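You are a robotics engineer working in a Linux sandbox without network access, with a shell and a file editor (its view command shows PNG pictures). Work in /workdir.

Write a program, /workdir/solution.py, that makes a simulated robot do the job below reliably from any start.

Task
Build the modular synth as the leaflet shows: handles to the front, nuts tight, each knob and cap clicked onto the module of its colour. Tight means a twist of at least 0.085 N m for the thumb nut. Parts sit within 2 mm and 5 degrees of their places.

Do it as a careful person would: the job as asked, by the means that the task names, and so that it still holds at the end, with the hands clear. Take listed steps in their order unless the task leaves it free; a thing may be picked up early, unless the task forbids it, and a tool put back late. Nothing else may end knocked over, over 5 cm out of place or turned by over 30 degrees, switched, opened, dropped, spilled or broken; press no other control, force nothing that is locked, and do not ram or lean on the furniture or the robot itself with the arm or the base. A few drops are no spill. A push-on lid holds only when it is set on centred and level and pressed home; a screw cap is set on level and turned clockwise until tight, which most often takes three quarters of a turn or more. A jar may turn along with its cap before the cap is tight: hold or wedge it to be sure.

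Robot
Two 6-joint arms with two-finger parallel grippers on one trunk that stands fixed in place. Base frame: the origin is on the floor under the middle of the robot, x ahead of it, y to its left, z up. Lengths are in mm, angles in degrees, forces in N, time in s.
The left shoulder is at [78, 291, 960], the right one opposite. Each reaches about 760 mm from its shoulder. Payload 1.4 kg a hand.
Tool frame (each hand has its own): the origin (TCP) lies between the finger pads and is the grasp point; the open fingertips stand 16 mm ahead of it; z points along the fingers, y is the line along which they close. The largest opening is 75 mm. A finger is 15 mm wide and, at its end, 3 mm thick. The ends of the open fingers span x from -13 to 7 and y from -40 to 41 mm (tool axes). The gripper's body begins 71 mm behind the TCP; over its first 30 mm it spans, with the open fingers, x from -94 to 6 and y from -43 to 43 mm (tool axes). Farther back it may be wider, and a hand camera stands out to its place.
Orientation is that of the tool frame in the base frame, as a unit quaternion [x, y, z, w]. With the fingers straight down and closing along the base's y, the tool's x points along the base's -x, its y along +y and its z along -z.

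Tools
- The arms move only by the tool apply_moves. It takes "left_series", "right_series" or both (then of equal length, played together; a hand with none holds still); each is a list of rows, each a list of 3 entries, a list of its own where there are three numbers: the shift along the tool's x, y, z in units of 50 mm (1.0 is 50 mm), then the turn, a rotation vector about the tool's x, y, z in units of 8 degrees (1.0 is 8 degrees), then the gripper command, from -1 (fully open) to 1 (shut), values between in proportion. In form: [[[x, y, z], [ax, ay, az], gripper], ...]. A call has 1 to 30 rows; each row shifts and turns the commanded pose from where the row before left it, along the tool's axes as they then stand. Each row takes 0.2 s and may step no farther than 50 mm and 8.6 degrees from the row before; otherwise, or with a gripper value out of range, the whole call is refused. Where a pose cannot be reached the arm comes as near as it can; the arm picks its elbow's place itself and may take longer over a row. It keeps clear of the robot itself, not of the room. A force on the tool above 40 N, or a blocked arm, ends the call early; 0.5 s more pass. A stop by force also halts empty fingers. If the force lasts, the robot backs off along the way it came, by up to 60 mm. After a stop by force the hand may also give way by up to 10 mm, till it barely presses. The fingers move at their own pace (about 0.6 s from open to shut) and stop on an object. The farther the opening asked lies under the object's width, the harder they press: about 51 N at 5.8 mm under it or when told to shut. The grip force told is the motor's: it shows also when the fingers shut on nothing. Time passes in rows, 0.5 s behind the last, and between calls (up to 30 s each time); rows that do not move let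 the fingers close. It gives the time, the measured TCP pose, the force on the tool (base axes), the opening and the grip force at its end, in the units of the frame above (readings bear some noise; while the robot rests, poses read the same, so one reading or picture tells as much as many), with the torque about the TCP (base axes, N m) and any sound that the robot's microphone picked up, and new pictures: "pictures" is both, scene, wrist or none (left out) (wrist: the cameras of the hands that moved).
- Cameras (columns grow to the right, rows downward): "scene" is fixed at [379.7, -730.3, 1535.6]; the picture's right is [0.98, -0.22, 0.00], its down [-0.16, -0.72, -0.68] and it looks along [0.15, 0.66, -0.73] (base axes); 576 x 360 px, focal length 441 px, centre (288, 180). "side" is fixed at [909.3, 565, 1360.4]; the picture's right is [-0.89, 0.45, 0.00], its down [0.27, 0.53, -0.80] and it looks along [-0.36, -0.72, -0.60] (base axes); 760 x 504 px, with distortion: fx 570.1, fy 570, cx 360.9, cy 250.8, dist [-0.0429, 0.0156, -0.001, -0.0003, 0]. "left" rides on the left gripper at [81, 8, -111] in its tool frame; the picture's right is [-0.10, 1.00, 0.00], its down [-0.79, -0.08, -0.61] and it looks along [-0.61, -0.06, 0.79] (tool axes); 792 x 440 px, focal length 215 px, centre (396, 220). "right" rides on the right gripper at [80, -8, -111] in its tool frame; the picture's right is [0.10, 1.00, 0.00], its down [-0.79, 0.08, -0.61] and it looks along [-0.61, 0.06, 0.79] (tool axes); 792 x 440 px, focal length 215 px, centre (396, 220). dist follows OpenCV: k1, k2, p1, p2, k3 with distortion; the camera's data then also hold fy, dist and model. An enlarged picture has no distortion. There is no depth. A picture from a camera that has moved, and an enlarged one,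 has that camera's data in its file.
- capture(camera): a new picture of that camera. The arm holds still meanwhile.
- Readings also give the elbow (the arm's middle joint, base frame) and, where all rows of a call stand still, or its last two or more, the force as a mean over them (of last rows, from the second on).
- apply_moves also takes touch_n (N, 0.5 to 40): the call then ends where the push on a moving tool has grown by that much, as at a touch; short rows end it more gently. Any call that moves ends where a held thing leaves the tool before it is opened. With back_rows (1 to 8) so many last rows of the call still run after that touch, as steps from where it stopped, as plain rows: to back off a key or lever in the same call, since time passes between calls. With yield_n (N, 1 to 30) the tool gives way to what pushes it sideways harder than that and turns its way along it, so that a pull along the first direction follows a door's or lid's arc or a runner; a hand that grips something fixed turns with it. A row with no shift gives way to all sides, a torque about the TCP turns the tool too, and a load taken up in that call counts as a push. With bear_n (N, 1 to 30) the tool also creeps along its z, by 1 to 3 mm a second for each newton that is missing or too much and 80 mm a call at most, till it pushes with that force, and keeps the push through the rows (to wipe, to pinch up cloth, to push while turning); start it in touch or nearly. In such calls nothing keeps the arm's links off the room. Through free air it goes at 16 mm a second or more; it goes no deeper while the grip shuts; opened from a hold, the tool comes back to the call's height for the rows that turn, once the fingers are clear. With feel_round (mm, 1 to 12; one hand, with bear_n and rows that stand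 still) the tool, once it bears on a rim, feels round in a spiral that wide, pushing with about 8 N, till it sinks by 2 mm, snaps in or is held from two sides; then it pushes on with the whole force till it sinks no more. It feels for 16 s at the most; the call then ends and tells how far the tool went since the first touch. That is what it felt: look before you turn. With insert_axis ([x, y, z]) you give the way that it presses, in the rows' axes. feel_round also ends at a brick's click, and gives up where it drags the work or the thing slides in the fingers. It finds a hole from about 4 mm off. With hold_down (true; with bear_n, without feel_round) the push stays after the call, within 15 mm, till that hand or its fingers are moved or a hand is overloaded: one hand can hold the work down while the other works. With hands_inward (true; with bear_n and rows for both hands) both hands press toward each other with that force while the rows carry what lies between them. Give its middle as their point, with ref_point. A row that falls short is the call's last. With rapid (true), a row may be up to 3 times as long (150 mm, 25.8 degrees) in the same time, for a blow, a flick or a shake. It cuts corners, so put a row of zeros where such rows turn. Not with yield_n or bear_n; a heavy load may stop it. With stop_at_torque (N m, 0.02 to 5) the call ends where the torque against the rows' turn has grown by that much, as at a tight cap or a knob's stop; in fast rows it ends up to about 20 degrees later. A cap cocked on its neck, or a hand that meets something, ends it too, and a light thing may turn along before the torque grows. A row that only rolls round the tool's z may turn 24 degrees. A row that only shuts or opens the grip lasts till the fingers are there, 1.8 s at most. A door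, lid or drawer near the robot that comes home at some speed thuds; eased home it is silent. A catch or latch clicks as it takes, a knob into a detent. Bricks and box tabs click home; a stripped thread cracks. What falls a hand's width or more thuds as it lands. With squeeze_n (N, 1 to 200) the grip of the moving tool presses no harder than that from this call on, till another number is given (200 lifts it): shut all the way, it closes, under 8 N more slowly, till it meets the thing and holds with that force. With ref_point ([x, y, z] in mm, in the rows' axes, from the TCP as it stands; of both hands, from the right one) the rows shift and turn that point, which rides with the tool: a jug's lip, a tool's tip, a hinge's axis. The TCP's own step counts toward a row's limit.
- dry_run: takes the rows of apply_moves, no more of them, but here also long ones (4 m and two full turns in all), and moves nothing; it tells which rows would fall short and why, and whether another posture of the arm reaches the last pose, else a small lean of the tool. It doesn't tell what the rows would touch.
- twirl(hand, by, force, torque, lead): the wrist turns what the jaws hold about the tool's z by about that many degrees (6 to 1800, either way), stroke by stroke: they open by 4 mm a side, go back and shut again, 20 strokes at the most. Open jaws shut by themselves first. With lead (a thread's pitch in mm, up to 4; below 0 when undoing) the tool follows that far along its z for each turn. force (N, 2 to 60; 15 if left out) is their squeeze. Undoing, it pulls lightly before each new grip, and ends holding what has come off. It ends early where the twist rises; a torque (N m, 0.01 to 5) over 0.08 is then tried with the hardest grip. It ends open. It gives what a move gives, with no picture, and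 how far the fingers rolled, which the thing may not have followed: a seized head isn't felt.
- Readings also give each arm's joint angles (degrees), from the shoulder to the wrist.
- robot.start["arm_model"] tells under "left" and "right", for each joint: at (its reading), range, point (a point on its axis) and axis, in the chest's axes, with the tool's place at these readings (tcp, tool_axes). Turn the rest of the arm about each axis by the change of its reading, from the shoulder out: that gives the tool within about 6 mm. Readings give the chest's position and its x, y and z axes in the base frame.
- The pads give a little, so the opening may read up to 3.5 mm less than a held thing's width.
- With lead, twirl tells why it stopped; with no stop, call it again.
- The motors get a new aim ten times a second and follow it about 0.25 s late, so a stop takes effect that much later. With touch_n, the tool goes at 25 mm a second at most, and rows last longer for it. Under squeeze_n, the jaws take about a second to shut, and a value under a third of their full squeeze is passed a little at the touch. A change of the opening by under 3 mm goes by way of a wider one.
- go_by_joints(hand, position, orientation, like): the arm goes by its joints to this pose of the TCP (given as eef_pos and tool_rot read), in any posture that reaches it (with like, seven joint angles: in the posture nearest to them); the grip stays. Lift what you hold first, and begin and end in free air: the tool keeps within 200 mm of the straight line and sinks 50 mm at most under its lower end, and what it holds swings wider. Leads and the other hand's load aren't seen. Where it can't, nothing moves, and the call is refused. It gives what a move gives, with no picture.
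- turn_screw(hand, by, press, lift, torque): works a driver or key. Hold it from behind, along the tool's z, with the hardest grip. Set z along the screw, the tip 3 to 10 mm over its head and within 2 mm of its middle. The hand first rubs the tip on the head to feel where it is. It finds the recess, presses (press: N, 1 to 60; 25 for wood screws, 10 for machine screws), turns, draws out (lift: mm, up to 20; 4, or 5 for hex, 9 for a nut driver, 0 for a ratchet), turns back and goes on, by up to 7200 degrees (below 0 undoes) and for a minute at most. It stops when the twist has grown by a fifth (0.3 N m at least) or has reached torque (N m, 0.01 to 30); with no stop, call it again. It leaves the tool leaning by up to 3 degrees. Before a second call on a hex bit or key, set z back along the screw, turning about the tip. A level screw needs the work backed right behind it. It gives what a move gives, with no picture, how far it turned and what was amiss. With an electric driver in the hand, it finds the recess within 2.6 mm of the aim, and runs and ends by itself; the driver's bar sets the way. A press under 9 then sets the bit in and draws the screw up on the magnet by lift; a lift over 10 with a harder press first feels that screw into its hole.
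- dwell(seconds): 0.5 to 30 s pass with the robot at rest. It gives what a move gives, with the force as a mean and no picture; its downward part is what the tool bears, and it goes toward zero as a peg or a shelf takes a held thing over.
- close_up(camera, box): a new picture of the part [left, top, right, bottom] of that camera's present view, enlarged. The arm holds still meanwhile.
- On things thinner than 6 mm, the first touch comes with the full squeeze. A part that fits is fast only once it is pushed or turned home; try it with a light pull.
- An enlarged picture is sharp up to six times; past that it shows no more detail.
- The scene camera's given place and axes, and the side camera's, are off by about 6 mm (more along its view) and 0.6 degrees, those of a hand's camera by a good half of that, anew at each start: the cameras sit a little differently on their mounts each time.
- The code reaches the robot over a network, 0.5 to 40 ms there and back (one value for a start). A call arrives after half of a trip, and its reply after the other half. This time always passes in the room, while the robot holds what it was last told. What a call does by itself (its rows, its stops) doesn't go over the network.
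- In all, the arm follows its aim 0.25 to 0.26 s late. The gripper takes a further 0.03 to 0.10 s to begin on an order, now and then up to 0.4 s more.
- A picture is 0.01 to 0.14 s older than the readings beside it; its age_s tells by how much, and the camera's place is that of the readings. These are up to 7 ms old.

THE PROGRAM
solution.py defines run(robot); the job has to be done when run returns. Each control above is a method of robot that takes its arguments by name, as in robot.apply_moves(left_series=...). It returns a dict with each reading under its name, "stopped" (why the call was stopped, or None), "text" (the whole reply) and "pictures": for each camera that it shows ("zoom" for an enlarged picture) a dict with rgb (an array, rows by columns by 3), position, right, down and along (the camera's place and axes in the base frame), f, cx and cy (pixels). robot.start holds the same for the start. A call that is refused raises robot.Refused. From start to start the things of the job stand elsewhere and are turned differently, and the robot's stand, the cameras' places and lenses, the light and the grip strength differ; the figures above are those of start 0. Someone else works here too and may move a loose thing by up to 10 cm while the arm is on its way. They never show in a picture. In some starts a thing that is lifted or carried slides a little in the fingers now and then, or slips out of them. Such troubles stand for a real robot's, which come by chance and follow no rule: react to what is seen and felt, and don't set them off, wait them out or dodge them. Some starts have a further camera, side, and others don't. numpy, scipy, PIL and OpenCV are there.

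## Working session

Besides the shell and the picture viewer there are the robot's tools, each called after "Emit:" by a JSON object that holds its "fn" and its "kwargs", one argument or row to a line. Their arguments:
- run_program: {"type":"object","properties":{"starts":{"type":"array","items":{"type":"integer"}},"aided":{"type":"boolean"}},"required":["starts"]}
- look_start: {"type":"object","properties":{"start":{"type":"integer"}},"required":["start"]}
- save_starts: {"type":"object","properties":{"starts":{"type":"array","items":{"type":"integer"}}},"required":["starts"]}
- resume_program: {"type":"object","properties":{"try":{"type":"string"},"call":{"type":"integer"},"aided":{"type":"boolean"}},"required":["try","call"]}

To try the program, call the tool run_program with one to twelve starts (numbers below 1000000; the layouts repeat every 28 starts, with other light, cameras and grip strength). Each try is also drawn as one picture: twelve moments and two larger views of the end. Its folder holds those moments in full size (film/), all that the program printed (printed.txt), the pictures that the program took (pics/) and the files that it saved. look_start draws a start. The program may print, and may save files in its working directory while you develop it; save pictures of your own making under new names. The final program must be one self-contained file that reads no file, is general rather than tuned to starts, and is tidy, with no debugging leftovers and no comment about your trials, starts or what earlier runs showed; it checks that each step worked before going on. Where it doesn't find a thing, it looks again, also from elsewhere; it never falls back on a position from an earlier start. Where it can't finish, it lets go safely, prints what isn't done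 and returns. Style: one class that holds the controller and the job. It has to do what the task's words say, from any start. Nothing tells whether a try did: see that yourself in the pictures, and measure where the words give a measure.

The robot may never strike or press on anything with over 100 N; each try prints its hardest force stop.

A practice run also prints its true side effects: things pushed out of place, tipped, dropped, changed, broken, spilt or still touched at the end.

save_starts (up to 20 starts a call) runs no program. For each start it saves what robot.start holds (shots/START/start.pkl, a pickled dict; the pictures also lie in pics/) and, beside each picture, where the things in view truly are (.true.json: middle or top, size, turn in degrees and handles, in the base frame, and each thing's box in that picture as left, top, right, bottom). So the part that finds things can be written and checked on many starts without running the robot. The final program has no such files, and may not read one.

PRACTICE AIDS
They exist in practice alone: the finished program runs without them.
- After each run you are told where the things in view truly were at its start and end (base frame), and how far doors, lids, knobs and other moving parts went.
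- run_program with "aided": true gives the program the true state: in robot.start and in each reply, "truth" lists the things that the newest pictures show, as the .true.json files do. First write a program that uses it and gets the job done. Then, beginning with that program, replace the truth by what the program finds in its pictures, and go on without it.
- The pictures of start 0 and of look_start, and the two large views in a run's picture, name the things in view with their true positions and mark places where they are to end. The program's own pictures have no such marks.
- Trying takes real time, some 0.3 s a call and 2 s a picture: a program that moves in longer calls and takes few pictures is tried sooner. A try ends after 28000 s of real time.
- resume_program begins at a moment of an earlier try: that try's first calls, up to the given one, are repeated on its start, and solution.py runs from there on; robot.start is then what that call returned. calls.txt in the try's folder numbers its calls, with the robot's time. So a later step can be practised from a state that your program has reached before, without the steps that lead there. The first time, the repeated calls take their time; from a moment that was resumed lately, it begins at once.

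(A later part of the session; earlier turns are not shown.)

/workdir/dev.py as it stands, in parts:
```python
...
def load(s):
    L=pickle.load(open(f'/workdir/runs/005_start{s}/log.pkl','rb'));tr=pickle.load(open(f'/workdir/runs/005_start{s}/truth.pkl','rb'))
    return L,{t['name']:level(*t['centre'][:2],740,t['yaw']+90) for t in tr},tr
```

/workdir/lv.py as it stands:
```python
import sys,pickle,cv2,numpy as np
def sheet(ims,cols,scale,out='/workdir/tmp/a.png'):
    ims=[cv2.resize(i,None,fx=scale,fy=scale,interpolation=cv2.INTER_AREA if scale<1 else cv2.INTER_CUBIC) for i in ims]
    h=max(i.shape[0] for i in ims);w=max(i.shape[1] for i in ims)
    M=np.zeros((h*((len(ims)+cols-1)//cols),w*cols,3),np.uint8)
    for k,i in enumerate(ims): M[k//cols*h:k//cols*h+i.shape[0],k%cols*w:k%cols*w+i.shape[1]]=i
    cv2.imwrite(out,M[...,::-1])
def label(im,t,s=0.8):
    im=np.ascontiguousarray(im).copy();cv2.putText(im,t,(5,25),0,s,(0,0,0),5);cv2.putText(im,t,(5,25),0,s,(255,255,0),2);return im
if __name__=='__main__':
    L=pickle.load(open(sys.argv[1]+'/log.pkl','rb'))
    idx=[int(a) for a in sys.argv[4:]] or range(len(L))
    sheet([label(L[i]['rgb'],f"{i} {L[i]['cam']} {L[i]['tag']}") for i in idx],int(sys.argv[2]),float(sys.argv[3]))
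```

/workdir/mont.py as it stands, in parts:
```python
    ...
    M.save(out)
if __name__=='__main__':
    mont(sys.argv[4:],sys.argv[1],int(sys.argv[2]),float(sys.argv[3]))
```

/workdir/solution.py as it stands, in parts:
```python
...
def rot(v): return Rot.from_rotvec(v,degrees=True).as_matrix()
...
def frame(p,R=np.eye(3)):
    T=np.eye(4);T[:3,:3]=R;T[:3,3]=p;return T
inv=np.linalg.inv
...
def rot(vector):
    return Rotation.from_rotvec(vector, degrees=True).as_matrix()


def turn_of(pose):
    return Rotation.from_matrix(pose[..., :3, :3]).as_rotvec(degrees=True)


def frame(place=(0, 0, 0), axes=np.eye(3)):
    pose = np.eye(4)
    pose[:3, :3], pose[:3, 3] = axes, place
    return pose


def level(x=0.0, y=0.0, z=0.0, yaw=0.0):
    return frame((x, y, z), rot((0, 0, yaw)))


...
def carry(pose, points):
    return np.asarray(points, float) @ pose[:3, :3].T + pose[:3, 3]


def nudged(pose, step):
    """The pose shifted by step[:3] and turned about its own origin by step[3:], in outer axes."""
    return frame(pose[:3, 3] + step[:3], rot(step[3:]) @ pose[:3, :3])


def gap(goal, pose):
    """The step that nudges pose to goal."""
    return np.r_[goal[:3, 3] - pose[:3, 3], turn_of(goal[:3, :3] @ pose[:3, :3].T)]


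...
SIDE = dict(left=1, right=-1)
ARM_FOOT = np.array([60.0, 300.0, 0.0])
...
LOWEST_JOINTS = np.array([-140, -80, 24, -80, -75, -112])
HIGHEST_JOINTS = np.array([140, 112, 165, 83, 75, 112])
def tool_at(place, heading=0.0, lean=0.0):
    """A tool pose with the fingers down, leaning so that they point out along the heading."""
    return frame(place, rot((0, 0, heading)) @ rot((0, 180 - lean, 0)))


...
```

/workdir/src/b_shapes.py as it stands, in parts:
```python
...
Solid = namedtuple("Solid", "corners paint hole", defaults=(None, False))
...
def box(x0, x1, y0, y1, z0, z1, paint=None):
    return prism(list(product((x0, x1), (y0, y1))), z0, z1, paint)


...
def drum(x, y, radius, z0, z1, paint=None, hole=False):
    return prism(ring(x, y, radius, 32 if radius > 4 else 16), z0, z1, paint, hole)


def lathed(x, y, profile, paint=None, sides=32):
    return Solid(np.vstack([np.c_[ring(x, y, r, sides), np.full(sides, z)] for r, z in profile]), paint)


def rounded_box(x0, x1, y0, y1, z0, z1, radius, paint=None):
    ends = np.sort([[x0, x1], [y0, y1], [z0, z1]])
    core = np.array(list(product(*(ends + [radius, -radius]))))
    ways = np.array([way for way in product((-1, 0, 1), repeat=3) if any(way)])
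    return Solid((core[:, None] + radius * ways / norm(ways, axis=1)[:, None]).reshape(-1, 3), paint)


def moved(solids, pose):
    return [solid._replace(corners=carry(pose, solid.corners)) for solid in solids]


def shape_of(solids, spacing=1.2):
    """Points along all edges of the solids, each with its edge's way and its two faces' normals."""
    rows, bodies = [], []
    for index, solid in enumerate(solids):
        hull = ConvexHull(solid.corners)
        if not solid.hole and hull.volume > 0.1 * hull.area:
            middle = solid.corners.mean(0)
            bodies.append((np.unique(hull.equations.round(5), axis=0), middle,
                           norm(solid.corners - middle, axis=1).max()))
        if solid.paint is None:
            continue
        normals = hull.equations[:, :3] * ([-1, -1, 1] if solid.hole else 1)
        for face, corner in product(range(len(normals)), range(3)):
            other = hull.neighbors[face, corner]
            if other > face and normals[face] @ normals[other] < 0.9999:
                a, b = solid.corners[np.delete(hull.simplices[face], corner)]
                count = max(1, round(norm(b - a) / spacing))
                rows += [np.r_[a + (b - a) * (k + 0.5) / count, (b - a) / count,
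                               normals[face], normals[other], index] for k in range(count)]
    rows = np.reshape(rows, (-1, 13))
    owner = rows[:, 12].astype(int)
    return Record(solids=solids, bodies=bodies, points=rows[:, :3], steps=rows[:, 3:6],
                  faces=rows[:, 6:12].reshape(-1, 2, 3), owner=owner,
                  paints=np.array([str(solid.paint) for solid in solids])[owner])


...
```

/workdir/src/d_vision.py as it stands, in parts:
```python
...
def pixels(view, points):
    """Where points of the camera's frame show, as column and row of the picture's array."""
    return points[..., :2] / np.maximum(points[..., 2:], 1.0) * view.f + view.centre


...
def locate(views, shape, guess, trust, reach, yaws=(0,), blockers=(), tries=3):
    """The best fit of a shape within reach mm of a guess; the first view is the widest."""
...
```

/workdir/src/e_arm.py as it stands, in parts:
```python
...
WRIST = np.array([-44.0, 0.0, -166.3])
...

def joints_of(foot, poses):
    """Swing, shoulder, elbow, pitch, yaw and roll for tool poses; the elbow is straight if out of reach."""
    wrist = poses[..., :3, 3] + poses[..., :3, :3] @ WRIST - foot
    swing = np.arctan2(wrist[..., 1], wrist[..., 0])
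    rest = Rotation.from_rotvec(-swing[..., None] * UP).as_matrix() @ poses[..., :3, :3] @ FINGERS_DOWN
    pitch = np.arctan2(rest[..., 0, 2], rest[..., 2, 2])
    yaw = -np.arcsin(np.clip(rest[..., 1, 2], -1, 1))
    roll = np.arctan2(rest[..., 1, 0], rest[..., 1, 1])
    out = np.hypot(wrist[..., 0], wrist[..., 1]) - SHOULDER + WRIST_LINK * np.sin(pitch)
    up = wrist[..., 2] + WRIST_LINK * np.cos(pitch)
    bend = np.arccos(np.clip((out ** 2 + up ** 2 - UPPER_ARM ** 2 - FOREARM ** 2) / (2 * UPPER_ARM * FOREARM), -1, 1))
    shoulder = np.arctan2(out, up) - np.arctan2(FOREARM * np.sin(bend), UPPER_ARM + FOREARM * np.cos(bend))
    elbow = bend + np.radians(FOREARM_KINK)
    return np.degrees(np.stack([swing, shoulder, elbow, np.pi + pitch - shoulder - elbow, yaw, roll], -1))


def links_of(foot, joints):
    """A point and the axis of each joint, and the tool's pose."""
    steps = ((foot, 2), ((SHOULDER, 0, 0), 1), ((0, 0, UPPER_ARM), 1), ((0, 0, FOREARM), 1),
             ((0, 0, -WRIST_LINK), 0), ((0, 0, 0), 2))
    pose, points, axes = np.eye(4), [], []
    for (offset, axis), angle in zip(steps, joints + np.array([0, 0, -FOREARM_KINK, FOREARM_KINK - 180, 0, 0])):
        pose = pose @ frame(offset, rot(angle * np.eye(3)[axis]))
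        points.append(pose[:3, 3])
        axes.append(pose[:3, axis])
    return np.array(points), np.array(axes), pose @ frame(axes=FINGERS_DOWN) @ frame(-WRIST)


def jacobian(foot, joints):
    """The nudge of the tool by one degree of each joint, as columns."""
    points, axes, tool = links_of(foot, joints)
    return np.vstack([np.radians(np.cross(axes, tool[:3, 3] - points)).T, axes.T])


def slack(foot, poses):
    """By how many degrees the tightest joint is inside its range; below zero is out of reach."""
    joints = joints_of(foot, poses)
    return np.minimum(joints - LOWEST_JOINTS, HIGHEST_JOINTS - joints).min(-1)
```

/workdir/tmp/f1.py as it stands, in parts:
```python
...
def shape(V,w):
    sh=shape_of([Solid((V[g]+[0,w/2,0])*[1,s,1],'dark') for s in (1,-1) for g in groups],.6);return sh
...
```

```bash
cd /workdir
python - <<'E'
import re
s=open('src/b_shapes.py').read()
s=s.replace('''    owner = rows[:, 12].astype(int)
    return''','''    for index, solid in enumerate(solids):
        planes = ConvexHull(solid.corners).equations
        alike = [k for k, other in enumerate(solids) if other.paint == solid.paint and k != index and not other.hole]
        seams = np.isin(rows[:, 12], alike) & ((rows[:, :3] @ planes[:, :3].T + planes[:, 3]).max(1) < 0.005)
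        rows = rows[~seams]
    owner = rows[:, 12].astype(int)
    return''')
open('src/b_shapes.py','w').write(s)
s=open('src/e_arm.py').read()
s=s.replace('def joints_of(foot, poses)','def joints_of(poses)').replace(' @ WRIST - foot',' @ WRIST').replace('def links_of(foot, joints)','def links_of(joints)').replace('((foot, 2),','(((0, 0, 0), 2),').replace('jacobian(foot, joints)','jacobian(joints)').replace('links_of(foot, joints)','links_of(joints)').replace('slack(foot, poses)','slack(poses)').replace('joints_of(foot, poses)','joints_of(poses)')
open('src/e_arm.py','w').write(s)
E
cat >> src/c_models.py <<'E'
def knob_solids(colour):
    return [lathed(0,0,[(9.5,0),(9.5,14),(8.5,16)],colour),drum(0,0,6.5,16.05,16.07,"any")]
def nut_solids():
    return [drum(0,0,7,0,14,"any"),drum(0,0,2,14.05,14.07,"dark")]
def cap_solids():
    return [rounded_box(-9,9,-7,7,0,14,1.5,"white"),box(-.5,.5,-6,6,14.05,14.07,"dark")]
FINGER = np.array([[6.9, 0, 13.7], [7.2, 2.75, 14.3], [-1, 1.8, 16], [-3.3, 0, 13.7],
                   [9.3, 0.25, -6.7], [7.5, 7.65, -13.7], [-14.6, 3.1, -8.2], [-11.9, 0, 5.1],
                   [5.5, 1.3, -45.1], [7.5, 20.65, -44.8], [-40, 6, -45], [-43.6, 0, -41.8]])
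def finger_solids(side):
    root = np.vstack([FINGER[8:], [(x, y, -72) for x in (-80, 6) for y in (2, 30)]])
    return [Solid(corners * [1, side, 1], paint) for corners, paint in ((FINGER[:8], "dark"), (FINGER[4:], "dark"), (root, None))]
PALM = [box(-94, 7, -45, 45, -105, -70), box(-82, -6, -38, 38, -270, -105)]
CAMERA_HOUSING = box(66, 98, -22, 22, -135, -100)


E
python - <<'E'
exec(open('/workdir/dev.py').read())
L=pickle.load(open('/workdir/runs/004_start2/log.pkl','rb'))
cr=lambda i,x,y:cv2.resize(L[i]['rgb'][max(0,y-50):y+50,max(0,x-60):x+60],None,fx=3.3,fy=3.3,interpolation=cv2.INTER_CUBIC)
sheet([cr(26,70,70),cr(28,60,320),cr(7,90,280),cr(8,60,190),cr(10,545,85),cr(15,705,50)],3,1)
E
```

```text
(no output)
```

View /workdir/tmp/a.png

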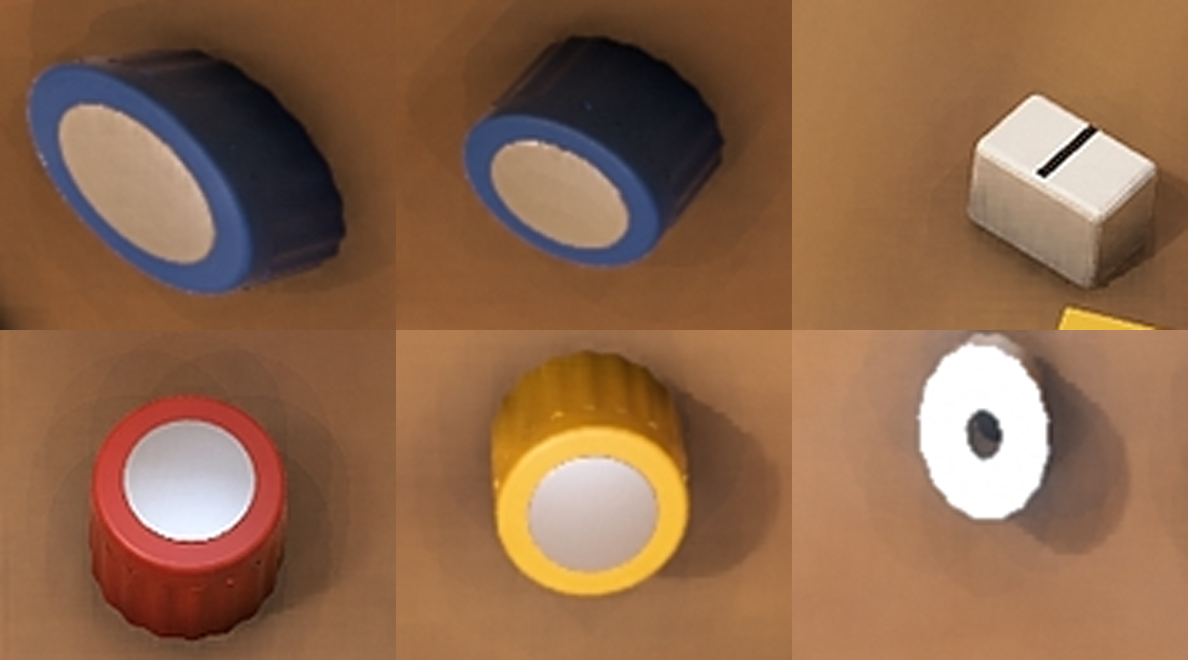

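```bash
cd /workdir && cat > src/g_core.py <<'E'
DEAD_BAND = np.array([0.07, 0.3, 0.27, 0.7, 0.5, 0.6])
STIFFNESS = np.array([200, 200, 200, 20, 6, 5]) * np.pi / 180


def turning(points, axes, place):
    """The nudges at a place by one degree about each of the axes through the points, as columns."""
    return np.vstack([np.radians(np.cross(axes, place - points)).T, axes.T])


def both(axes):
    return np.kron(np.eye(2), axes)


def between(start, end, pace, turn_pace=7.0):
    """Evenly spaced poses from just after start up to end."""
    step = gap(end, start)
    count = int(max(norm(step[:3]) / pace, norm(step[3:]) / turn_pace)) + 1
    return [nudged(start, step * (k + 1) / count) for k in range(count)]


class Setback(Exception):
    """A step has not worked; it may when it is tried anew."""


class SynthBuilder:
    def __init__(self, robot):
        self.robot, self.reading = robot, robot.start
        self.nodes, self.spread = [], np.zeros((0, 0))
        self.table = self.add("table", None, level(z=740), [0, 0, 30, 0, 0, 0])
        self.arms = [self.new_arm(hand) for hand in SIDE]
        self.things = []
        self.take(robot.start)

    # ------------------------------------------------------------ what is where
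    # Arms, cameras and things form a tree of poses. One Kalman filter holds the doubt about them all.

    def add(self, name, parent, local, doubt, shape=None):
        node = Node(name=name, shape=shape, slot=slice(len(self.spread), len(self.spread) + 6))
        self.spread = np.pad(self.spread, (0, 6))
        self.nodes.append(node)
        self.attach(node, parent, local, doubt)
        return node

    def attach(self, node, parent, local, doubt):
        node.parent, node.local = parent, local
        self.spread[node.slot] = self.spread[:, node.slot] = 0
        self.loosen(node, doubt)

    def loosen(self, node, doubt, axes=np.eye(3)):
        self.spread[node.slot, node.slot] += both(axes) * np.square(doubt) @ both(axes).T

    def new_arm(self, hand):
        picture = self.reading["pictures"][hand]
        camera = frame(picture["position"], Rotation.from_matrix(
            np.c_[picture["right"], picture["down"], picture["along"]]).as_matrix())
        arm = Node(hand=hand, side=SIDE[hand], lens=picture, opening=75.0, held=None, sag=np.zeros(6))
        arm.foot = frame(self.reading["chest position"] + ARM_FOOT * [1, arm.side, 1])
        arm.aim = arm.angles = joints_of(inv(arm.foot) @ self.read_pose(arm))
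        arm.base = self.add("base", None, arm.foot, [12, 12, 12, 0.5, 0.8, 0.5])
        arm.joints = self.add("joints", arm.base, np.eye(4), [0.6, 0.6, 0.6, 2.5, 2.5, 2])
        arm.joints.offsets, arm.joints.arm = np.zeros(6), arm
        arm.tool = self.add("tool", arm.joints, np.eye(4), WOBBLE)
        arm.camera = self.add("camera", arm.tool, inv(self.read_pose(arm)) @ camera, [3, 3, 4, 0.35, 0.35, 0.35])
        return arm

    def read_pose(self, arm):
        return frame(self.reading[arm.hand + "_eef_pos"], Rotation.from_quat(self.reading[arm.hand + "_tool_rot"]).as_matrix())

    def where(self, node):
        local = links_of(node.arm.angles + node.offsets)[2] if node.name == "joints" else node.local
        return self.where(node.parent) @ local if node.parent else local

    def slopes(self, node, place):
        """How each unknown nudges a place that rides on the node."""
        slopes = np.zeros((6, len(self.spread)))
        while node:
            if node.name == "joints":
                base = self.where(node.parent)
                points, axes, _ = links_of(node.arm.angles + node.offsets)
                slopes[:, node.slot] = turning(carry(base, points), axes @ base[:3, :3].T, place)
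            else:
                pose = self.where(node)
                slopes[:, node.slot] = np.c_[both(pose[:3, :3])[:, :3], turning(pose[:3, 3], pose[:3, :3].T, place)]
            node = node.parent
        return slopes

    def correct(self, steps):
        for node in self.nodes:
            step = steps[node.slot]
            if node.name == "joints":
                node.offsets = node.offsets + step
            else:
                node.local = node.local @ frame(step[:3], rot(step[3:]))

    def expect(self, arm, thing):
        """The thing's pose in the camera's frame, how the unknowns change it, and its covariance."""
        camera, pose = self.where(arm.camera), self.where(thing)
        guess = inv(camera) @ pose
        slopes = both(camera[:3, :3].T) @ (self.slopes(thing, pose[:3, 3]) - self.slopes(arm.camera, pose[:3, 3]))
        sight = np.r_[0.0015 * guess[:3, 3], 0, 0, 0]
        return guess, slopes, slopes @ self.spread @ slopes.T + np.outer(sight, sight) + 0.06 ** 2 * np.eye(6)

    def believe(self, arm, thing, fit):
        _, slopes, spread = self.expect(arm, thing)
        gain = self.spread @ slopes.T @ inv(spread)
        left_over = None
        for _ in range(3):
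            surprise = gap(fit.pose, inv(self.where(arm.camera)) @ self.where(thing))
            if left_over is None:
                left_over = surprise - slopes @ gain @ surprise
            self.correct(gain @ np.linalg.pinv(slopes @ gain, 0.02) @ (surprise - left_over))
        self.spread -= gain @ (spread - inv(fit.trust)) @ gain.T
        self.spread = (self.spread + self.spread.T) / 2

    # ------------------------------------------------------------ looking

    def hand_shapes(self, arm):
        tool, half = self.where(arm.tool), self.width(arm) / 2
        return [(PALM_SHAPE, tool)] + [(FINGER_SHAPES[side], tool @ level(y=side * half)) for side in (1, -1)]

    def snap(self, arm, middle, zoom):
        size = np.array(arm.lens["rgb"].shape[1::-1])
        half = size / 2 / np.clip(zoom, 1.01, 6)
        middle = np.clip(middle, half, size - half)
        picture = self.robot.close_up(camera=arm.hand, box=np.r_[middle - half, middle + half].tolist())["pictures"]["zoom"]
        return view_of(picture)

    def view(self, arm, points, margin=6.0):
        """A close-up that frames the points as tightly as it can."""
        points = carry(inv(self.where(arm.camera)), points)
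        points = (points[:, None] + margin * np.array([[1, 1, 0], [-1, -1, 0]])).reshape(-1, 3)
        size = np.array(arm.lens["rgb"].shape[1::-1])
        places = np.clip(pixels(Record(f=arm.lens["f"], centre=(arm.lens["cx"], arm.lens["cy"])), points), 0, size)
        return self.snap(arm, (places.min(0) + places.max(0)) / 2, (size / (np.ptp(places, axis=0) + 1)).min())

    def view_of_thing(self, arm, thing):
        doubt = np.sqrt(np.diag(self.expect(arm, thing)[2])[:2].max())
        return self.view(arm, carry(self.where(thing), thing.shape.points[::5]), 4 + 2.5 * doubt)

    def blockers(self, arm, thing):
        back = inv(self.where(arm.camera))
        shapes = [(shape, back @ pose, 0.8) for shape, pose in self.hand_shapes(arm)] if thing.name != "fingers" else []
        place = self.where(thing)[:3, 3]
        return shapes + [(other.shape, back @ self.where(other), -0.3) for other in self.things
                         if other is not thing and norm(self.where(other)[:3, 3] - place) < 60 + other.shape.size + thing.shape.size]

    def match(self, arm, thing, views):
        """Fits the thing's outline to the views, near where it is expected."""
        guess, _, spread = self.expect(arm, thing)
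        reach = 2 + 3 * np.sqrt(np.diag(spread)[:2].max())
        turn = 0 if thing.shape.size < 20 else np.sqrt(guess[:3, 2] @ spread[3:, 3:] @ guess[:3, 2])
        yaws = 3.0 * np.arange(-round(turn / 1.5), round(turn / 1.5) + 1)
        fit = locate(views, thing.shape, guess, inv(spread), reach, yaws, self.blockers(arm, thing))
        step = gap(fit.pose, guess)
        fit.surprise = np.sqrt(step @ inv(spread) @ step)
        return fit

    def measure(self, arm, thing, views=None):
        fit = self.match(arm, thing, views or [self.view_of_thing(arm, thing)])
        found = fit.share > 0.45 and fit.seen > 12
        if found:
            self.believe(arm, thing, fit)
        return found

    def find_fingers(self, arm):
        half = self.width(arm) / 2
        arm.tool.shape = shape_of([solid for side in (1, -1) for solid in moved(finger_solids(side), level(y=side * half))], 0.6)
        arm.tool.name = "fingers"
        return self.measure(arm, arm.tool, [self.view(arm, carry(self.where(arm.tool), [[0, 0, -5]]))])

    # ------------------------------------------------------------ moving

    def take(self, reply):
        self.reading = reply
        for arm in self.arms:
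            angles = joints_of(inv(arm.foot) @ self.read_pose(arm))
            kept = np.exp(-norm(angles - arm.angles) / 40)
            arm.angles, arm.tool.local = angles, nudged(np.eye(4), kept * gap(arm.tool.local, np.eye(4)))
            self.spread[arm.tool.slot] *= kept
            self.spread[:, arm.tool.slot] *= kept
            self.loosen(arm.tool, WOBBLE * np.sqrt(1 - kept ** 2))

    def width(self, arm):
        return self.reading[arm.hand + "_grip_width"]

    def angles_for(self, arm, poses):
        return joints_of(inv(self.where(arm.base)) @ poses) - arm.joints.offsets

    def slack(self, arm, poses):
        """By how many degrees the tightest joint is inside its range; below zero is out of reach."""
        angles = self.angles_for(arm, poses)
        return np.minimum(angles - LOWEST_JOINTS, HIGHEST_JOINTS - angles).min(-1)

    def send(self, aims, rest=0, **options):
        """Plays rows that lead the motors' aims, given as joint angles, of one arm or both."""
        count = max(map(len, aims.values())) + rest
        aims = {arm: [arm.aim, *path] for arm, path in aims.items()}
        aims = {arm: path + path[-1:] * (count + 1 - len(path)) for arm, path in aims.items()}
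        for first in range(0, count, 30):
            series = {}
            for arm, path in aims.items():
                part = path[first:first + 31]
                poses = [links_of(angles)[2] for angles in part]
                steps = [inv(a) @ b for a, b in zip(poses, poses[1:])]
                series[arm.hand + "_series"] = [[(step[:3, 3] / 50).tolist(), (turn_of(step) / 8).tolist(), 1 - arm.opening / 37.5]
                                                for step in steps]
                arm.aim = part[-1]
            self.take(self.robot.apply_moves(**series, **options))
            if self.reading["stopped"]:
                for arm in aims:
                    arm.aim = arm.angles + arm.sag
                return self.reading["stopped"]
        return None

    def move(self, routes, pace=35.0, rest=0, lead=1.0, **options):
        """Takes tools through free air along routes; each joint's aim leads it by its dead band."""
        aims = {}
        for arm, route in routes.items():
            stops = [self.where(arm.tool), *route]
            path = self.angles_for(arm, np.array([pose for a, b in zip(stops, stops[1:]) for pose in between(a, b, pace, 6)]))
            ahead = np.clip(arm.aim - arm.angles - arm.sag, -DEAD_BAND, DEAD_BAND)
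            aims[arm] = []
            for angles, step in zip(path, np.diff([arm.angles, *path], axis=0)):
                ahead = ahead + lead * np.minimum(abs(step) / (0.6 * DEAD_BAND), 1) * (np.sign(step) * DEAD_BAND - ahead)
                aims[arm].append(angles + arm.sag + ahead)
        stopped = self.send(aims, rest, **options)
        for arm in routes:
            if not stopped:
                behind = arm.aim - arm.angles
                arm.sag += np.clip(np.clip(arm.sag, behind - DEAD_BAND, behind + DEAD_BAND) - arm.sag, -1, 1)
        return stopped

    def settle(self, arm, goal, within=0.6, tries=8):
        for n in range(tries):
            if norm(gap(goal, self.where(arm.tool))[:3] * [1, 1, 0.6]) < within:
                return n
            self.move({arm: [goal]}, pace=6, lead=0.7)
        return -1

    def jaws(self, arms, opening, **options):
        for arm in arms:
            arm.opening = opening
        self.send({arm: [] for arm in arms}, rest=1, **options)

E
cat > src/f_misc.py <<'E'
WOBBLE = np.array([0.5, 0.5, 0.5, 0.13, 0.13, 0.13])
FINGER_SHAPES = {side: shape_of(finger_solids(side)) for side in (1, -1)}
PALM_SHAPE = shape_of(PALM)
class Node(Record):
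    __eq__, __hash__ = object.__eq__, object.__hash__
def view_of(picture):
    return Record(rgb=picture["rgb"], smooth=cv2.GaussianBlur(picture["rgb"].astype(np.float32), (0, 0), 0.7),
                  f=picture["f"], centre=np.array([picture["cx"], picture["cy"]]) - 0.5, blockers=[])


E
sed -i 's/return Record(solids=solids, bodies=bodies,/return Record(size=max(norm(solid.corners[:, :2], axis=1).max() for solid in solids), solids=solids, bodies=bodies,/' src/b_shapes.py
cat > src/debug.py <<'E'

# ================= DEV ONLY
import pickle, traceback, time, os
np.set_printoptions(precision=2,suppress=True,linewidth=220)
_OUT=open('o.txt','w'); _LOG=[]; _B=[None]
def say(*a):
    print(f"{_B[0].reading['clock']:.0f}" if _B[0] else '',*a,file=_OUT); _OUT.flush()
def p6(T): return np.r_[T[:3,3],turn_of(T)]
def _pack(v):
    if not hasattr(v,'png'): v.png=cv2.imencode('.png',v.rgb)[1]
    return dict(png=v.png,f=v.f,centre=v.centre)
_match=SynthBuilder.match
def _m(self,arm,thing,views,*a,**k):
    _B[0]=self
    guess,_,S=self.expect(arm,thing)
    fit=_match(self,arm,thing,views,*a,**k)
    cam=self.where(arm.camera)
    say(f'  #{len(_LOG)}',arm.hand,thing.name,f'share {fit.share:.2f} seen {fit.seen:.0f} sur {fit.surprise:.1f}','d',gap(cam@fit.pose,cam@guess).round(1))
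    marks=[([i for i,v in enumerate(views) if v is m[0]][0],pixels(m[0],carry(fit.pose,m[1].points)),m[3]) for m in fit.marks]
    _LOG.append(dict(t=self.reading['clock'],hand=arm.hand,name=thing.name,views=[_pack(v) for v in views],marks=marks,pose=fit.pose,guess=guess,S=S,cam=cam,tool=self.where(arm.tool),width=self.width(arm),share=fit.share,held=arm.held is thing,
        others=[(o.name,self.where(o)) for o in self.things if o is not thing]))
    return fit
SynthBuilder.match=_m
_take=SynthBuilder.take
def _t(self,reply):
    _B[0]=self;_take(self,reply)
    if reply.get('stopped'): say('STOPPED',reply['stopped'])
    extra=[l for l in str(reply.get('text','')).split('\n') if l and not l.startswith(('left_','right_','clock','chest','left joints','right joints','truth'))]
    if extra and reply is not self.robot.start: say('TEXT',' | '.join(extra)[:400])
SynthBuilder.take=_t
def state(b,arm,tag=''):
    r=b.reading;h=arm.hand
    say(tag,h,'tcp',b.where(arm.tool)[:3,3],'F',r[h+'_contact_force'],'T',r[h+'_torque'],'w',r[h+'_grip_width'],r[h+'_gripper_force'],'e',arm.aim-arm.angles)
def run(robot):
    try:
        b=SynthBuilder(robot)
        experiment(b) if 'experiment' in globals() else b.build()
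    except Exception:
        say(traceback.format_exc()); print(traceback.format_exc()[-600:])
    finally:
        pickle.dump(_LOG,open('log.pkl','wb'))
E
cat > lv.py <<'E'
import sys,pickle,cv2,numpy as np,glob
def sheet(ims,cols,scale,out='/workdir/tmp/a.png'):
    ims=[cv2.resize(i,None,fx=scale,fy=scale,interpolation=cv2.INTER_AREA if scale<1 else cv2.INTER_CUBIC) for i in ims]
    h=max(i.shape[0] for i in ims);w=max(i.shape[1] for i in ims)
    M=np.zeros((h*((len(ims)+cols-1)//cols),w*cols,3),np.uint8)
    for k,i in enumerate(ims): M[k//cols*h:k//cols*h+i.shape[0],k%cols*w:k%cols*w+i.shape[1]]=i
    cv2.imwrite(out,M[...,::-1])
def label(im,t,s=0.8):
    im=np.ascontiguousarray(im).copy();cv2.putText(im,t,(5,25),0,s,(0,0,0),5);cv2.putText(im,t,(5,25),0,s,(255,255,0),2);return im
def getlog(d): return pickle.load(open(glob.glob(f'/workdir/runs/{d}*')[0]+'/log.pkl','rb'))
if __name__=='__main__':
    # lv.py run cols scale idx[.view][r] ...
    L=getlog(sys.argv[1]);ims=[]
    for a in sys.argv[4:] or map(str,range(len(L))):
        raw=a.endswith('r');a=a.rstrip('r').split('.');e=L[int(a[0])]
        for k,v in enumerate(e['views']):
            if len(a)>1 and int(a[1])!=k: continue
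            im=cv2.imdecode(v['png'],1)
            for j,P,hit in e['marks']:
                if j==k and not raw:
                    for p,h in zip(P,hit): cv2.circle(im,tuple(int(round(c*16)) for c in p),14,(0,255,0) if h else (255,0,255),-1,cv2.LINE_AA,4)
            ims.append(label(im,f"{a[0]}.{k} {e['hand']} {e['name']} {e['share']:.2f}"))
    sheet(ims,int(sys.argv[2]),float(sys.argv[3]))
E
cat > src/x_aid.py <<'E'
NAMES={'synth case':'case','power board':'board','oscillator module':'red module','filter module':'blue module','envelope module':'yellow module','mixer module':'white module','thumb nut':'nut','knob':'any knob'}
def solids_for(n):
    w=n.split()
    return globals()[w[-1]+'_solids'](*w[:-1])
def aided_start(b):
    b.attach(b.table,None,level(z=740),[0]*6)
    for t in b.robot.start['truth']:
        n=NAMES[t['name']]
        b.things.append(b.add(n,b.table,level(*t['centre'][:2],0,t['yaw']+90),[.5,.5,0,0,0,.4],shape_of(solids_for(n),1.2 if t['size'][0]>30 else .5)))
    b.case=b.things[0]
    b.move({a:[tool_at([330,190*a.side,970],-20*a.side,15)] for a in b.arms},rest=1)
    for w in (40,14,70):
        b.jaws(b.arms,w)
        for a in b.arms: b.find_fingers(a)
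    for a in b.arms:
        b.measure(a,b.case);b.measure(a,b.case);b.measure(a,b.things[1])
def named(b,n): return [t for t in b.things if t.name==n]
def radial(arm,p): return np.degrees(np.arctan2(p[1]-300*arm.side,p[0]-60))
def least_lean(b,arm,p,heading,lo=5):
    for lean in range(lo,50,2):
        if b.slack(arm,tool_at(p,heading,lean))>5: return lean
E
cat > tmp/x1.py <<'E'
def experiment(b):
    aided_start(b)
    b.things.append(b.add('cap',b.table,level(428,300,0,0),[12,12,0,0,0,30],shape_of(cap_solids(),.5)))
    for arm in b.arms:
        for t in b.things[2:]:
            P=b.where(t)[:3,3]
            if P[1]*arm.side<0: continue
            big='module' in t.name
            for hd,dz,back in ((0,150,10),(50,120,10),(-50,120,10),(0,90,45)) if big else ((-30,75,0),(30,75,0)):
                h=radial(arm,P)*.5+hd;p=P+[0,0,dz]-back*rot([0,0,h])[:,0]
                l=least_lean(b,arm,p,h,15)
                if l is None: continue
                G=tool_at(p,h,l)
                b.move({arm:[G]},rest=1);e=gap(G,b.where(arm.tool))
                say('move err',e,'settle',b.settle(arm,G),'sag',arm.sag)
                v=[b.view_of_thing(arm,t)]
                if big: v+=[b.view(arm,carry(b.where(t),[[x-25,-25,27],[x+25,25,40],[x-25,25,27],[x+25,-25,27]]),1) for x in (-40,12)]
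                b.measure(arm,t,v)
        say(arm.joints.offsets,p6(arm.base.local),p6(arm.camera.local))
        b.move({arm:[tool_at([230,360*arm.side,1000],0,15)]})
E
cat > mk.sh <<'E'
#!/bin/bash
# mk.sh [experiment files]: dev build
cd /workdir; cat src/[a-w]_*.py src/debug.py "$@" > solution.py; python -c "import ast;ast.parse(open('solution.py').read())"
E
chmod +x mk.sh; ./mk.sh src/x_aid.py tmp/x1.py
```

```text
(no output)
```

Emit:
{"fn": "run_program", "kwargs": {
  "starts": [2],
  "aided": true
}}

```text
start 2: the program ran to its end; ended at 238 s after 268 calls; force stops 0; side effects: none; picture: runs/009_start2/film.png
truly, at the start (base frame, mm): synth case middle [475.0, 42.0, 770.0], turned -97.0 degrees; power board middle [326.0, 52.0, 747.0], turned -106.0 degrees; oscillator module middle [535.0, 327.0, 763.0], turned -88.0 degrees; filter module middle [510.0, -260.0, 763.0], turned -86.0 degrees; envelope module middle [500.0, 237.0, 763.0], turned 86.0 degrees; mixer module middle [537.0, -162.0, 763.0], turned -66.0 degrees; thumb nut middle [336.0, -140.0, 747.0], turned 125.0 degrees; thumb nut middle [339.0, 340.0, 747.0], turned 122.0 degrees; thumb nut middle [334.0, 178.0, 747.0], turned 95.0 degrees; thumb nut middle [280.0, 204.0, 747.0], turned 122.0 degrees; knob middle [383.0, -176.0, 748.0], turned -108.0 degrees; knob middle [433.0, -161.0, 748.0], turned -62.0 degrees; knob middle [334.0, -90.0, 748.0], turned -74.0 degrees; knob middle [340.0, 216.0, 748.0], turned 128.0 degrees; knob middle [403.0, 214.0, 748.0], turned -110.0 degrees; knob middle [406.0, -119.0, 748.0], turned -69.0 degrees
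truly, at the end (base frame, mm): synth case middle [475.0, 42.0, 770.0], turned -97.0 degrees; power board middle [326.0, 52.0, 747.0], turned -106.0 degrees; oscillator module middle [535.0, 327.0, 763.0], turned -88.0 degrees; filter module middle [510.0, -260.0, 763.0], turned -86.0 degrees; envelope module middle [500.0, 237.0, 763.0], turned 86.0 degrees; mixer module middle [537.0, -162.0, 763.0], turned -66.0 degrees; thumb nut middle [336.0, -140.0, 747.0], turned 125.0 degrees; thumb nut middle [339.0, 340.0, 747.0], turned 122.0 degrees; thumb nut middle [334.0, 178.0, 747.0], turned 95.0 degrees; thumb nut middle [280.0, 204.0, 747.0], turned 122.0 degrees; knob middle [383.0, -176.0, 748.0], turned -108.0 degrees; knob middle [433.0, -161.0, 748.0], turned -62.0 degrees; knob middle [334.0, -90.0, 748.0], turned -74.0 degrees; knob middle [340.0, 216.0, 748.0], turned 128.0 degrees; knob middle [403.0, 214.0, 748.0], turned -110.0 degrees; knob middle [406.0, -119.0, 748.0], turned -69.0 degrees
```

```bash
cd /workdir && cut -c1-130 runs/009_start2/o.txt | head -120
```

```text
4   #0 left fingers share 0.74 seen 265 sur 2.4 d [-5.7  5.3  4.5 -0.  -0.   0.2]
4   #1 right fingers share 0.80 seen 285 sur 0.9 d [ 2.5 -0.3 -0.4 -0.2 -0.1 -0. ]
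6   #2 left fingers share 0.70 seen 300 sur 1.0 d [-0.   0.   0.1 -0.  -0.1 -0.1]
6   #3 right fingers share 0.82 seen 311 sur 1.8 d [ 0.4  0.1 -0.3 -0.   0.   0.1]
7   #4 left fingers share 0.82 seen 192 sur 1.6 d [ 0.1 -0.  -0.2 -0.   0.1  0.1]
7   #5 right fingers share 0.83 seen 207 sur 2.0 d [-0.4 -0.2  0.3  0.   0.  -0. ]
7   #6 left case share 0.82 seen 516 sur 1.4 d [ -8.2   9.7 -15.4   2.    1.7  -1.4]
7   #7 left case share 0.89 seen 941 sur 2.3 d [-1.1  0.8  1.   0.2  0.2  0.1]
7   #8 left board share 0.94 seen 1015 sur 2.2 d [-1.1  0.9  0.5 -0.1  0.1  0.3]
7   #9 right case share 0.71 seen 383 sur 2.0 d [-16.3  -3.4  -5.5   0.2   2.2   2.7]
7   #10 right case share 0.82 seen 703 sur 13.1 d [ 2.  -1.5 -2.9 -1.4 -0.1 -0.7]
7   #11 right board share 0.86 seen 631 sur 8.1 d [ 3.7  1.7 -3.8 -0.2 -0.3 -0.1]
14 move err [ 2.54 -3.29 -0.99 -0.34 -0.08 -0.14] settle 1 sag [-0.    0.61 -0.82  0.15  0.    0.24]
14   #12 left red module share 0.83 seen 867 sur 2.6 d [-1.4 -0.7  4.4 -0.1  0.1 -0.4]
18 move err [-1.23  0.55  1.44 -0.01 -0.41 -0.08] settle 2 sag [ 0.04 -0.41  0.26 -0.47  0.    0.24]
18   #13 left red module share 0.74 seen 998 sur 2.8 d [ 1.1 -0.3 -0.7  0.3  0.1 -0.2]
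29 move err [-0.38 -0.68 -1.74 -0.23  0.25 -0.34] settle -1 sag [-0.04 -0.2  -0.01 -0.29 -0.27 -0.06]
29   #14 left red module share 0.79 seen 1097 sur 5.4 d [-0.8  3.9  0.   0.4  0.   0.3]
34 move err [-1.54  1.59 -1.37 -0.03  0.49  0.24] settle 3 sag [ 0.03  0.13 -0.2   0.02 -0.09 -0.05]
34   #15 left red module share 0.84 seen 1089 sur 3.8 d [-2.5  0.9  0.5  0.3  0.4  0.1]
41 move err [-2.01  0.88 -1.35  0.19  0.33  0.06] settle 6 sag [ 0.01 -0.21 -0.13  0.02 -0.06 -0.05]
41   #16 left yellow module share 0.88 seen 891 sur 3.3 d [ 0.8  0.2  1.8  0.   0.1 -0.2]
47 move err [ 0.58  0.02 -2.21 -0.05  0.03  0.15] settle 4 sag [-0.06 -0.04 -0.13  0.02 -0.06  0.07]
47   #17 left yellow module share 0.91 seen 1084 sur 3.8 d [ 0.8 -2.1  0.7  0.1 -0.2 -0.1]
56 move err [ 0.05  0.31 -1.01 -0.1  -0.25 -0.26] settle 6 sag [ 0.08 -0.04 -0.13  0.02 -0.04  0.04]
56   #18 left yellow module share 0.68 seen 913 sur 3.1 d [ 0.1  2.2  0.1  0.1  0.  -0. ]
65 move err [-0.24  0.54 -0.25  0.17  0.36  0.07] settle -1 sag [ 0.08 -0.04  0.22 -0.19 -0.08 -0.  ]
65   #19 left yellow module share 0.90 seen 1026 sur 3.1 d [-1.7 -0.9  1.  -0.   0.1 -0.1]
68 move err [ 0.73 -2.02  0.75 -0.1  -0.01 -0.34] settle 1 sag [-0.13 -0.04  0.1  -0.19 -0.24 -0.  ]
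68   #20 left nut share 0.41 seen 56 sur 1.6 d [ 0.6  1.1  0.9  0.  -0.  -0.1]
75 move err [ 0.15  1.95 -0.87  0.25 -0.01  0.11] settle 6 sag [ 0.09  0.3  -0.28 -0.19 -0.02 -0.  ]
75   #21 left nut share 0.44 seen 60 sur 0.7 d [ 0.5 -0.2  0.2 -0.  -0.   0. ]
85 move err [-0.7  -0.56  0.06  0.09 -0.19 -0.06] settle -1 sag [ 0.09  0.18 -0.08 -0.19 -0.02 -0.  ]
85   #22 left nut share 0.43 seen 58 sur 1.5 d [ 0.5 -1.4  0.3 -0.1 -0.   0. ]
94 move err [-0.34  0.01  0.95 -0.11 -0.09 -0.03] settle -1 sag [ 0.14 -0.24  0.06 -0.16 -0.02 -0.13]
94   #23 left nut share 0.44 seen 60 sur 1.5 d [ 0.7 -1.4 -0.  -0.  -0.   0.1]
103 move err [-0.02 -1.24 -1.12  0.25  0.24 -0.01] settle -1 sag [ 0.29  0.02 -0.11 -0.16 -0.02 -0.07]
103   #24 left nut share 0.35 seen 47 sur 2.5 d [ 2.1 -1.5 -1.4 -0.  -0.1  0. ]
106 move err [-0.26 -0.16 -0.85  0.02 -0.16  0.09] settle 0 sag [ 0.18  0.02 -0.11 -0.16  0.1   0.11]
106   #25 left nut share 0.40 seen 54 sur 1.2 d [ 0.9 -0.8  0.2 -0.  -0.   0. ]
113 move err [-0.24 -0.77 -0.65 -0.1   0.05 -0.42] settle 6 sag [ 0.01  0.06  0.06 -0.16 -0.26 -0.12]
113   #26 left any knob share 0.76 seen 167 sur 0.9 d [ 0.   0.6  0.5  0.1 -0.   0. ]
117 move err [ 1.09  0.63  0.81  0.23 -0.21  0.4 ] settle 1 sag [ 0.01  0.06 -0.09 -0.06  0.09  0.21]
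117   #27 left any knob share 0.75 seen 162 sur 2.7 d [ 0.1 -1.8 -0.  -0.   0.   0. ]
120 move err [-0.41  0.4  -0.09 -0.17 -0.2  -0.54] settle 0 sag [ 0.13  0.06 -0.09 -0.06 -0.18 -0.41]
120   #28 left any knob share 0.68 seen 150 sur 1.9 d [-0.3  1.   0.9  0.  -0.  -0. ]
123 move err [ 0.14 -0.2   0.76  0.04 -0.39  0.4 ] settle 0 sag [ 0.13  0.06 -0.09 -0.06  0.05  0.05]
123   #29 left any knob share 0.65 seen 142 sur 1.9 d [ 0.  -1.   0.5  0.  -0.1  0. ]
125 move err [-0.4  -0.1   0.31  0.07 -0.14 -0.2 ] settle 0 sag [ 0.13  0.06 -0.09 -0.06  0.05 -0.13]
125   #30 left cap share 0.52 seen 60 sur 1.1 d [  2.2   6.9   0.   -0.   -0.  -26.5]
128 move err [-0.09 -0.02 -0.55 -0.06 -0.21  0.29] settle 0 sag [ 0.13  0.06 -0.09 -0.06  0.05  0.15]
128   #31 left cap share 0.41 seen 75 sur 3.7 d [ 0.5 -3.  -0.6 -0.1  0.  -0.2]
128 [ 0.04  0.77 -1.09 -2.07 -1.32  1.6 ] [ 47.05 304.43 958.04   0.02  -0.34   0.03] [  74.25    5.9  -104.53  -28.4   -31.3    9
135 move err [ 0.25 -1.2   0.98  0.08 -0.28 -0.08] settle 3 sag [ 0.13 -0.14  0.06  0.   -0.12 -0.18]
135   #32 right blue module share 0.83 seen 958 sur 10.2 d [ 2.  10.  -8.8 -0.5  0.1  0.3]
142 move err [ 0.57  0.36 -1.    0.18 -0.44  0.1 ] settle 5 sag [ 0.16 -0.14 -0.21  0.    0.02  0.01]
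142   #33 right blue module share 0.88 seen 1279 sur 10.6 d [-3.5 -2.5 -3.  -1.7 -0.   0.3]
147 move err [-0.82 -0.15 -2.36 -0.13  0.2  -0.3 ] settle 1 sag [ 0.19 -0.05 -0.09  0.   -0.13 -0.31]
147   #34 right blue module share 0.89 seen 1188 sur 10.8 d [ 4.5  3.2 -1.3 -0.6 -1.4  0.3]
151 move err [-0.58  0.41  0.14  0.18  0.    0.5 ] settle 2 sag [ 0.22 -0.07 -0.09  0.    0.11  0.16]
151   #35 right blue module share 0.87 seen 1167 sur 5.2 d [-2.5 -1.5  2.  -0.5  0.1 -0.3]
160 move err [ 1.21 -0.37  0.09 -0.18  0.18 -0.22] settle -1 sag [ 0.22  0.16 -0.58  0.58  0.03 -0.08]
160   #36 right white module share 0.86 seen 1361 sur 7.0 d [-3.9  5.1  2.2  0.3  0.  -0.5]
163 move err [ 0.93  0.34 -1.06  0.05 -0.17  0.24] settle 1 sag [ 0.22  0.38 -0.66  0.58  0.04  0.18]
163   #37 right white module share 0.90 seen 1766 sur 5.1 d [-1.2 -0.7 -1.9 -0.  -0.4 -0.1]
168 move err [ 1.35  0.24 -0.18  0.04 -0.34 -0.72] settle 1 sag [ 0.22  0.41 -0.49  0.58 -0.1  -0.52]
168   #38 right white module share 0.88 seen 1894 sur 9.0 d [ 0.8  5.2 -0.1  0.1 -0.6  0.5]
172 move err [ 0.88  0.12  2.15  0.28 -0.6   0.6 ] settle 1 sag [ 0.22 -0.07 -0.12  0.05  0.08  0.09]
172   #39 right white module share 0.85 seen 1552 sur 5.3 d [-1.7  1.7  2.4  0.2 -0.1  0. ]
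176 move err [ 1.16  1.75  0.66 -0.21 -0.21 -0.71] settle 2 sag [ 0.39 -0.06 -0.34  0.28 -0.4  -0.68]
176   #40 right nut share 0.39 seen 50 sur 1.3 d [-0.   1.3  0.1  0.1  0.  -0. ]
184 move err [-0.34 -0.82 -2.19  0.17  0.04  0.88] settle 7 sag [ 0.19  0.01 -0.17  0.05  0.09 -0.01]
184   #41 right nut share 0.31 seen 39 sur 1.8 d [-0.5  1.6  0.2  0.1  0.  -0. ]
188 move err [ 0.28  1.17 -0.14 -0.03 -0.28 -0.28] settle 1 sag [ 0.27  0.01 -0.17  0.05 -0.14 -0.48]
188   #42 right any knob share 0.72 seen 147 sur 1.2 d [-0.5  0.6  0.6  0.  -0.  -0. ]
197 move err [-1.15 -0.63 -1.19  0.02  0.42  0.75] settle -1 sag [ 0.28  0.01 -0.52  0.3   0.09 -0.42]
197   #43 right any knob share 0.71 seen 146 sur 3.6 d [-1.  -2.2  0.5 -0.1  0.1  0. ]
204 move err [-0.54 -1.09 -1.29 -0.05  0.1  -0.  ] settle 5 sag [ 0.19  0.13 -0.32  0.29  0.09 -0.32]
204   #44 right any knob share 0.74 seen 151 sur 3.5 d [-0.3  2.8  0.3  0.1 -0.  -0.1]
213 move err [-0.01 -1.04 -1.36 -0.05 -0.35  0.13] settle -1 sag [ 0.06  0.13 -0.23  0.12  0.09 -0.05]
213   #45 right any knob share 0.71 seen 145 sur 2.3 d [-1.4 -0.6  0.5 -0.1  0.1 -0. ]
217 move err [ 2.48  2.27  0.38  0.07 -0.35 -0.14] settle 2 sag [ 0.16  0.39 -0.49  0.12 -0.29 -0.26]
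217   #46 right any knob share 0.68 seen 141 sur 4.5 d [-2.2  3.1  1.3  0.3  0.1  0. ]
224 move err [-0.15 -0.77  0.12  0.15  0.35  0.54] settle 5 sag [ 0.16  0.39 -0.49  0.12 -0.03 -0.09]
224   #47 right any knob share 0.71 seen 147 sur 4.0 d [-2.4  0.7  1.5  0.1  0.1 -0. ]
231 move err [ 0.54  0.72  1.62  0.06 -0.35 -0.13] settle 5 sag [ 0.13  0.31 -0.49  0.12 -0.21  0.07]
231   #48 right any knob share 0.67 seen 138 sur 3.3 d [-1.4  2.1  0.7  0.1 -0.  -0. ]
235 move err [-0.36  1.19 -0.03  0.17  0.17  0.18] settle 1 sag [ 0.15  0.31 -0.69  0.23  0.04  0.13]
235   #49 right any knob share 0.75 seen 154 sur 2.7 d [-1.8  0.2  0.3  0.   0.  -0. ]
235 [ 0.84  0.18 -1.53 -1.27 -0.45 -3.34] [  51.63 -312.07  958.22   -0.17    0.59    0.59] [  81.61   -7.92 -111.31  -30.57  -27.
```

```bash
cd /workdir && python lv.py 009 3 0.66 9 10 20 22r 25r 41r 26 28r 45 30 31r 13.1 13.2 37.2 38.2r
```

```text
(no output)
```

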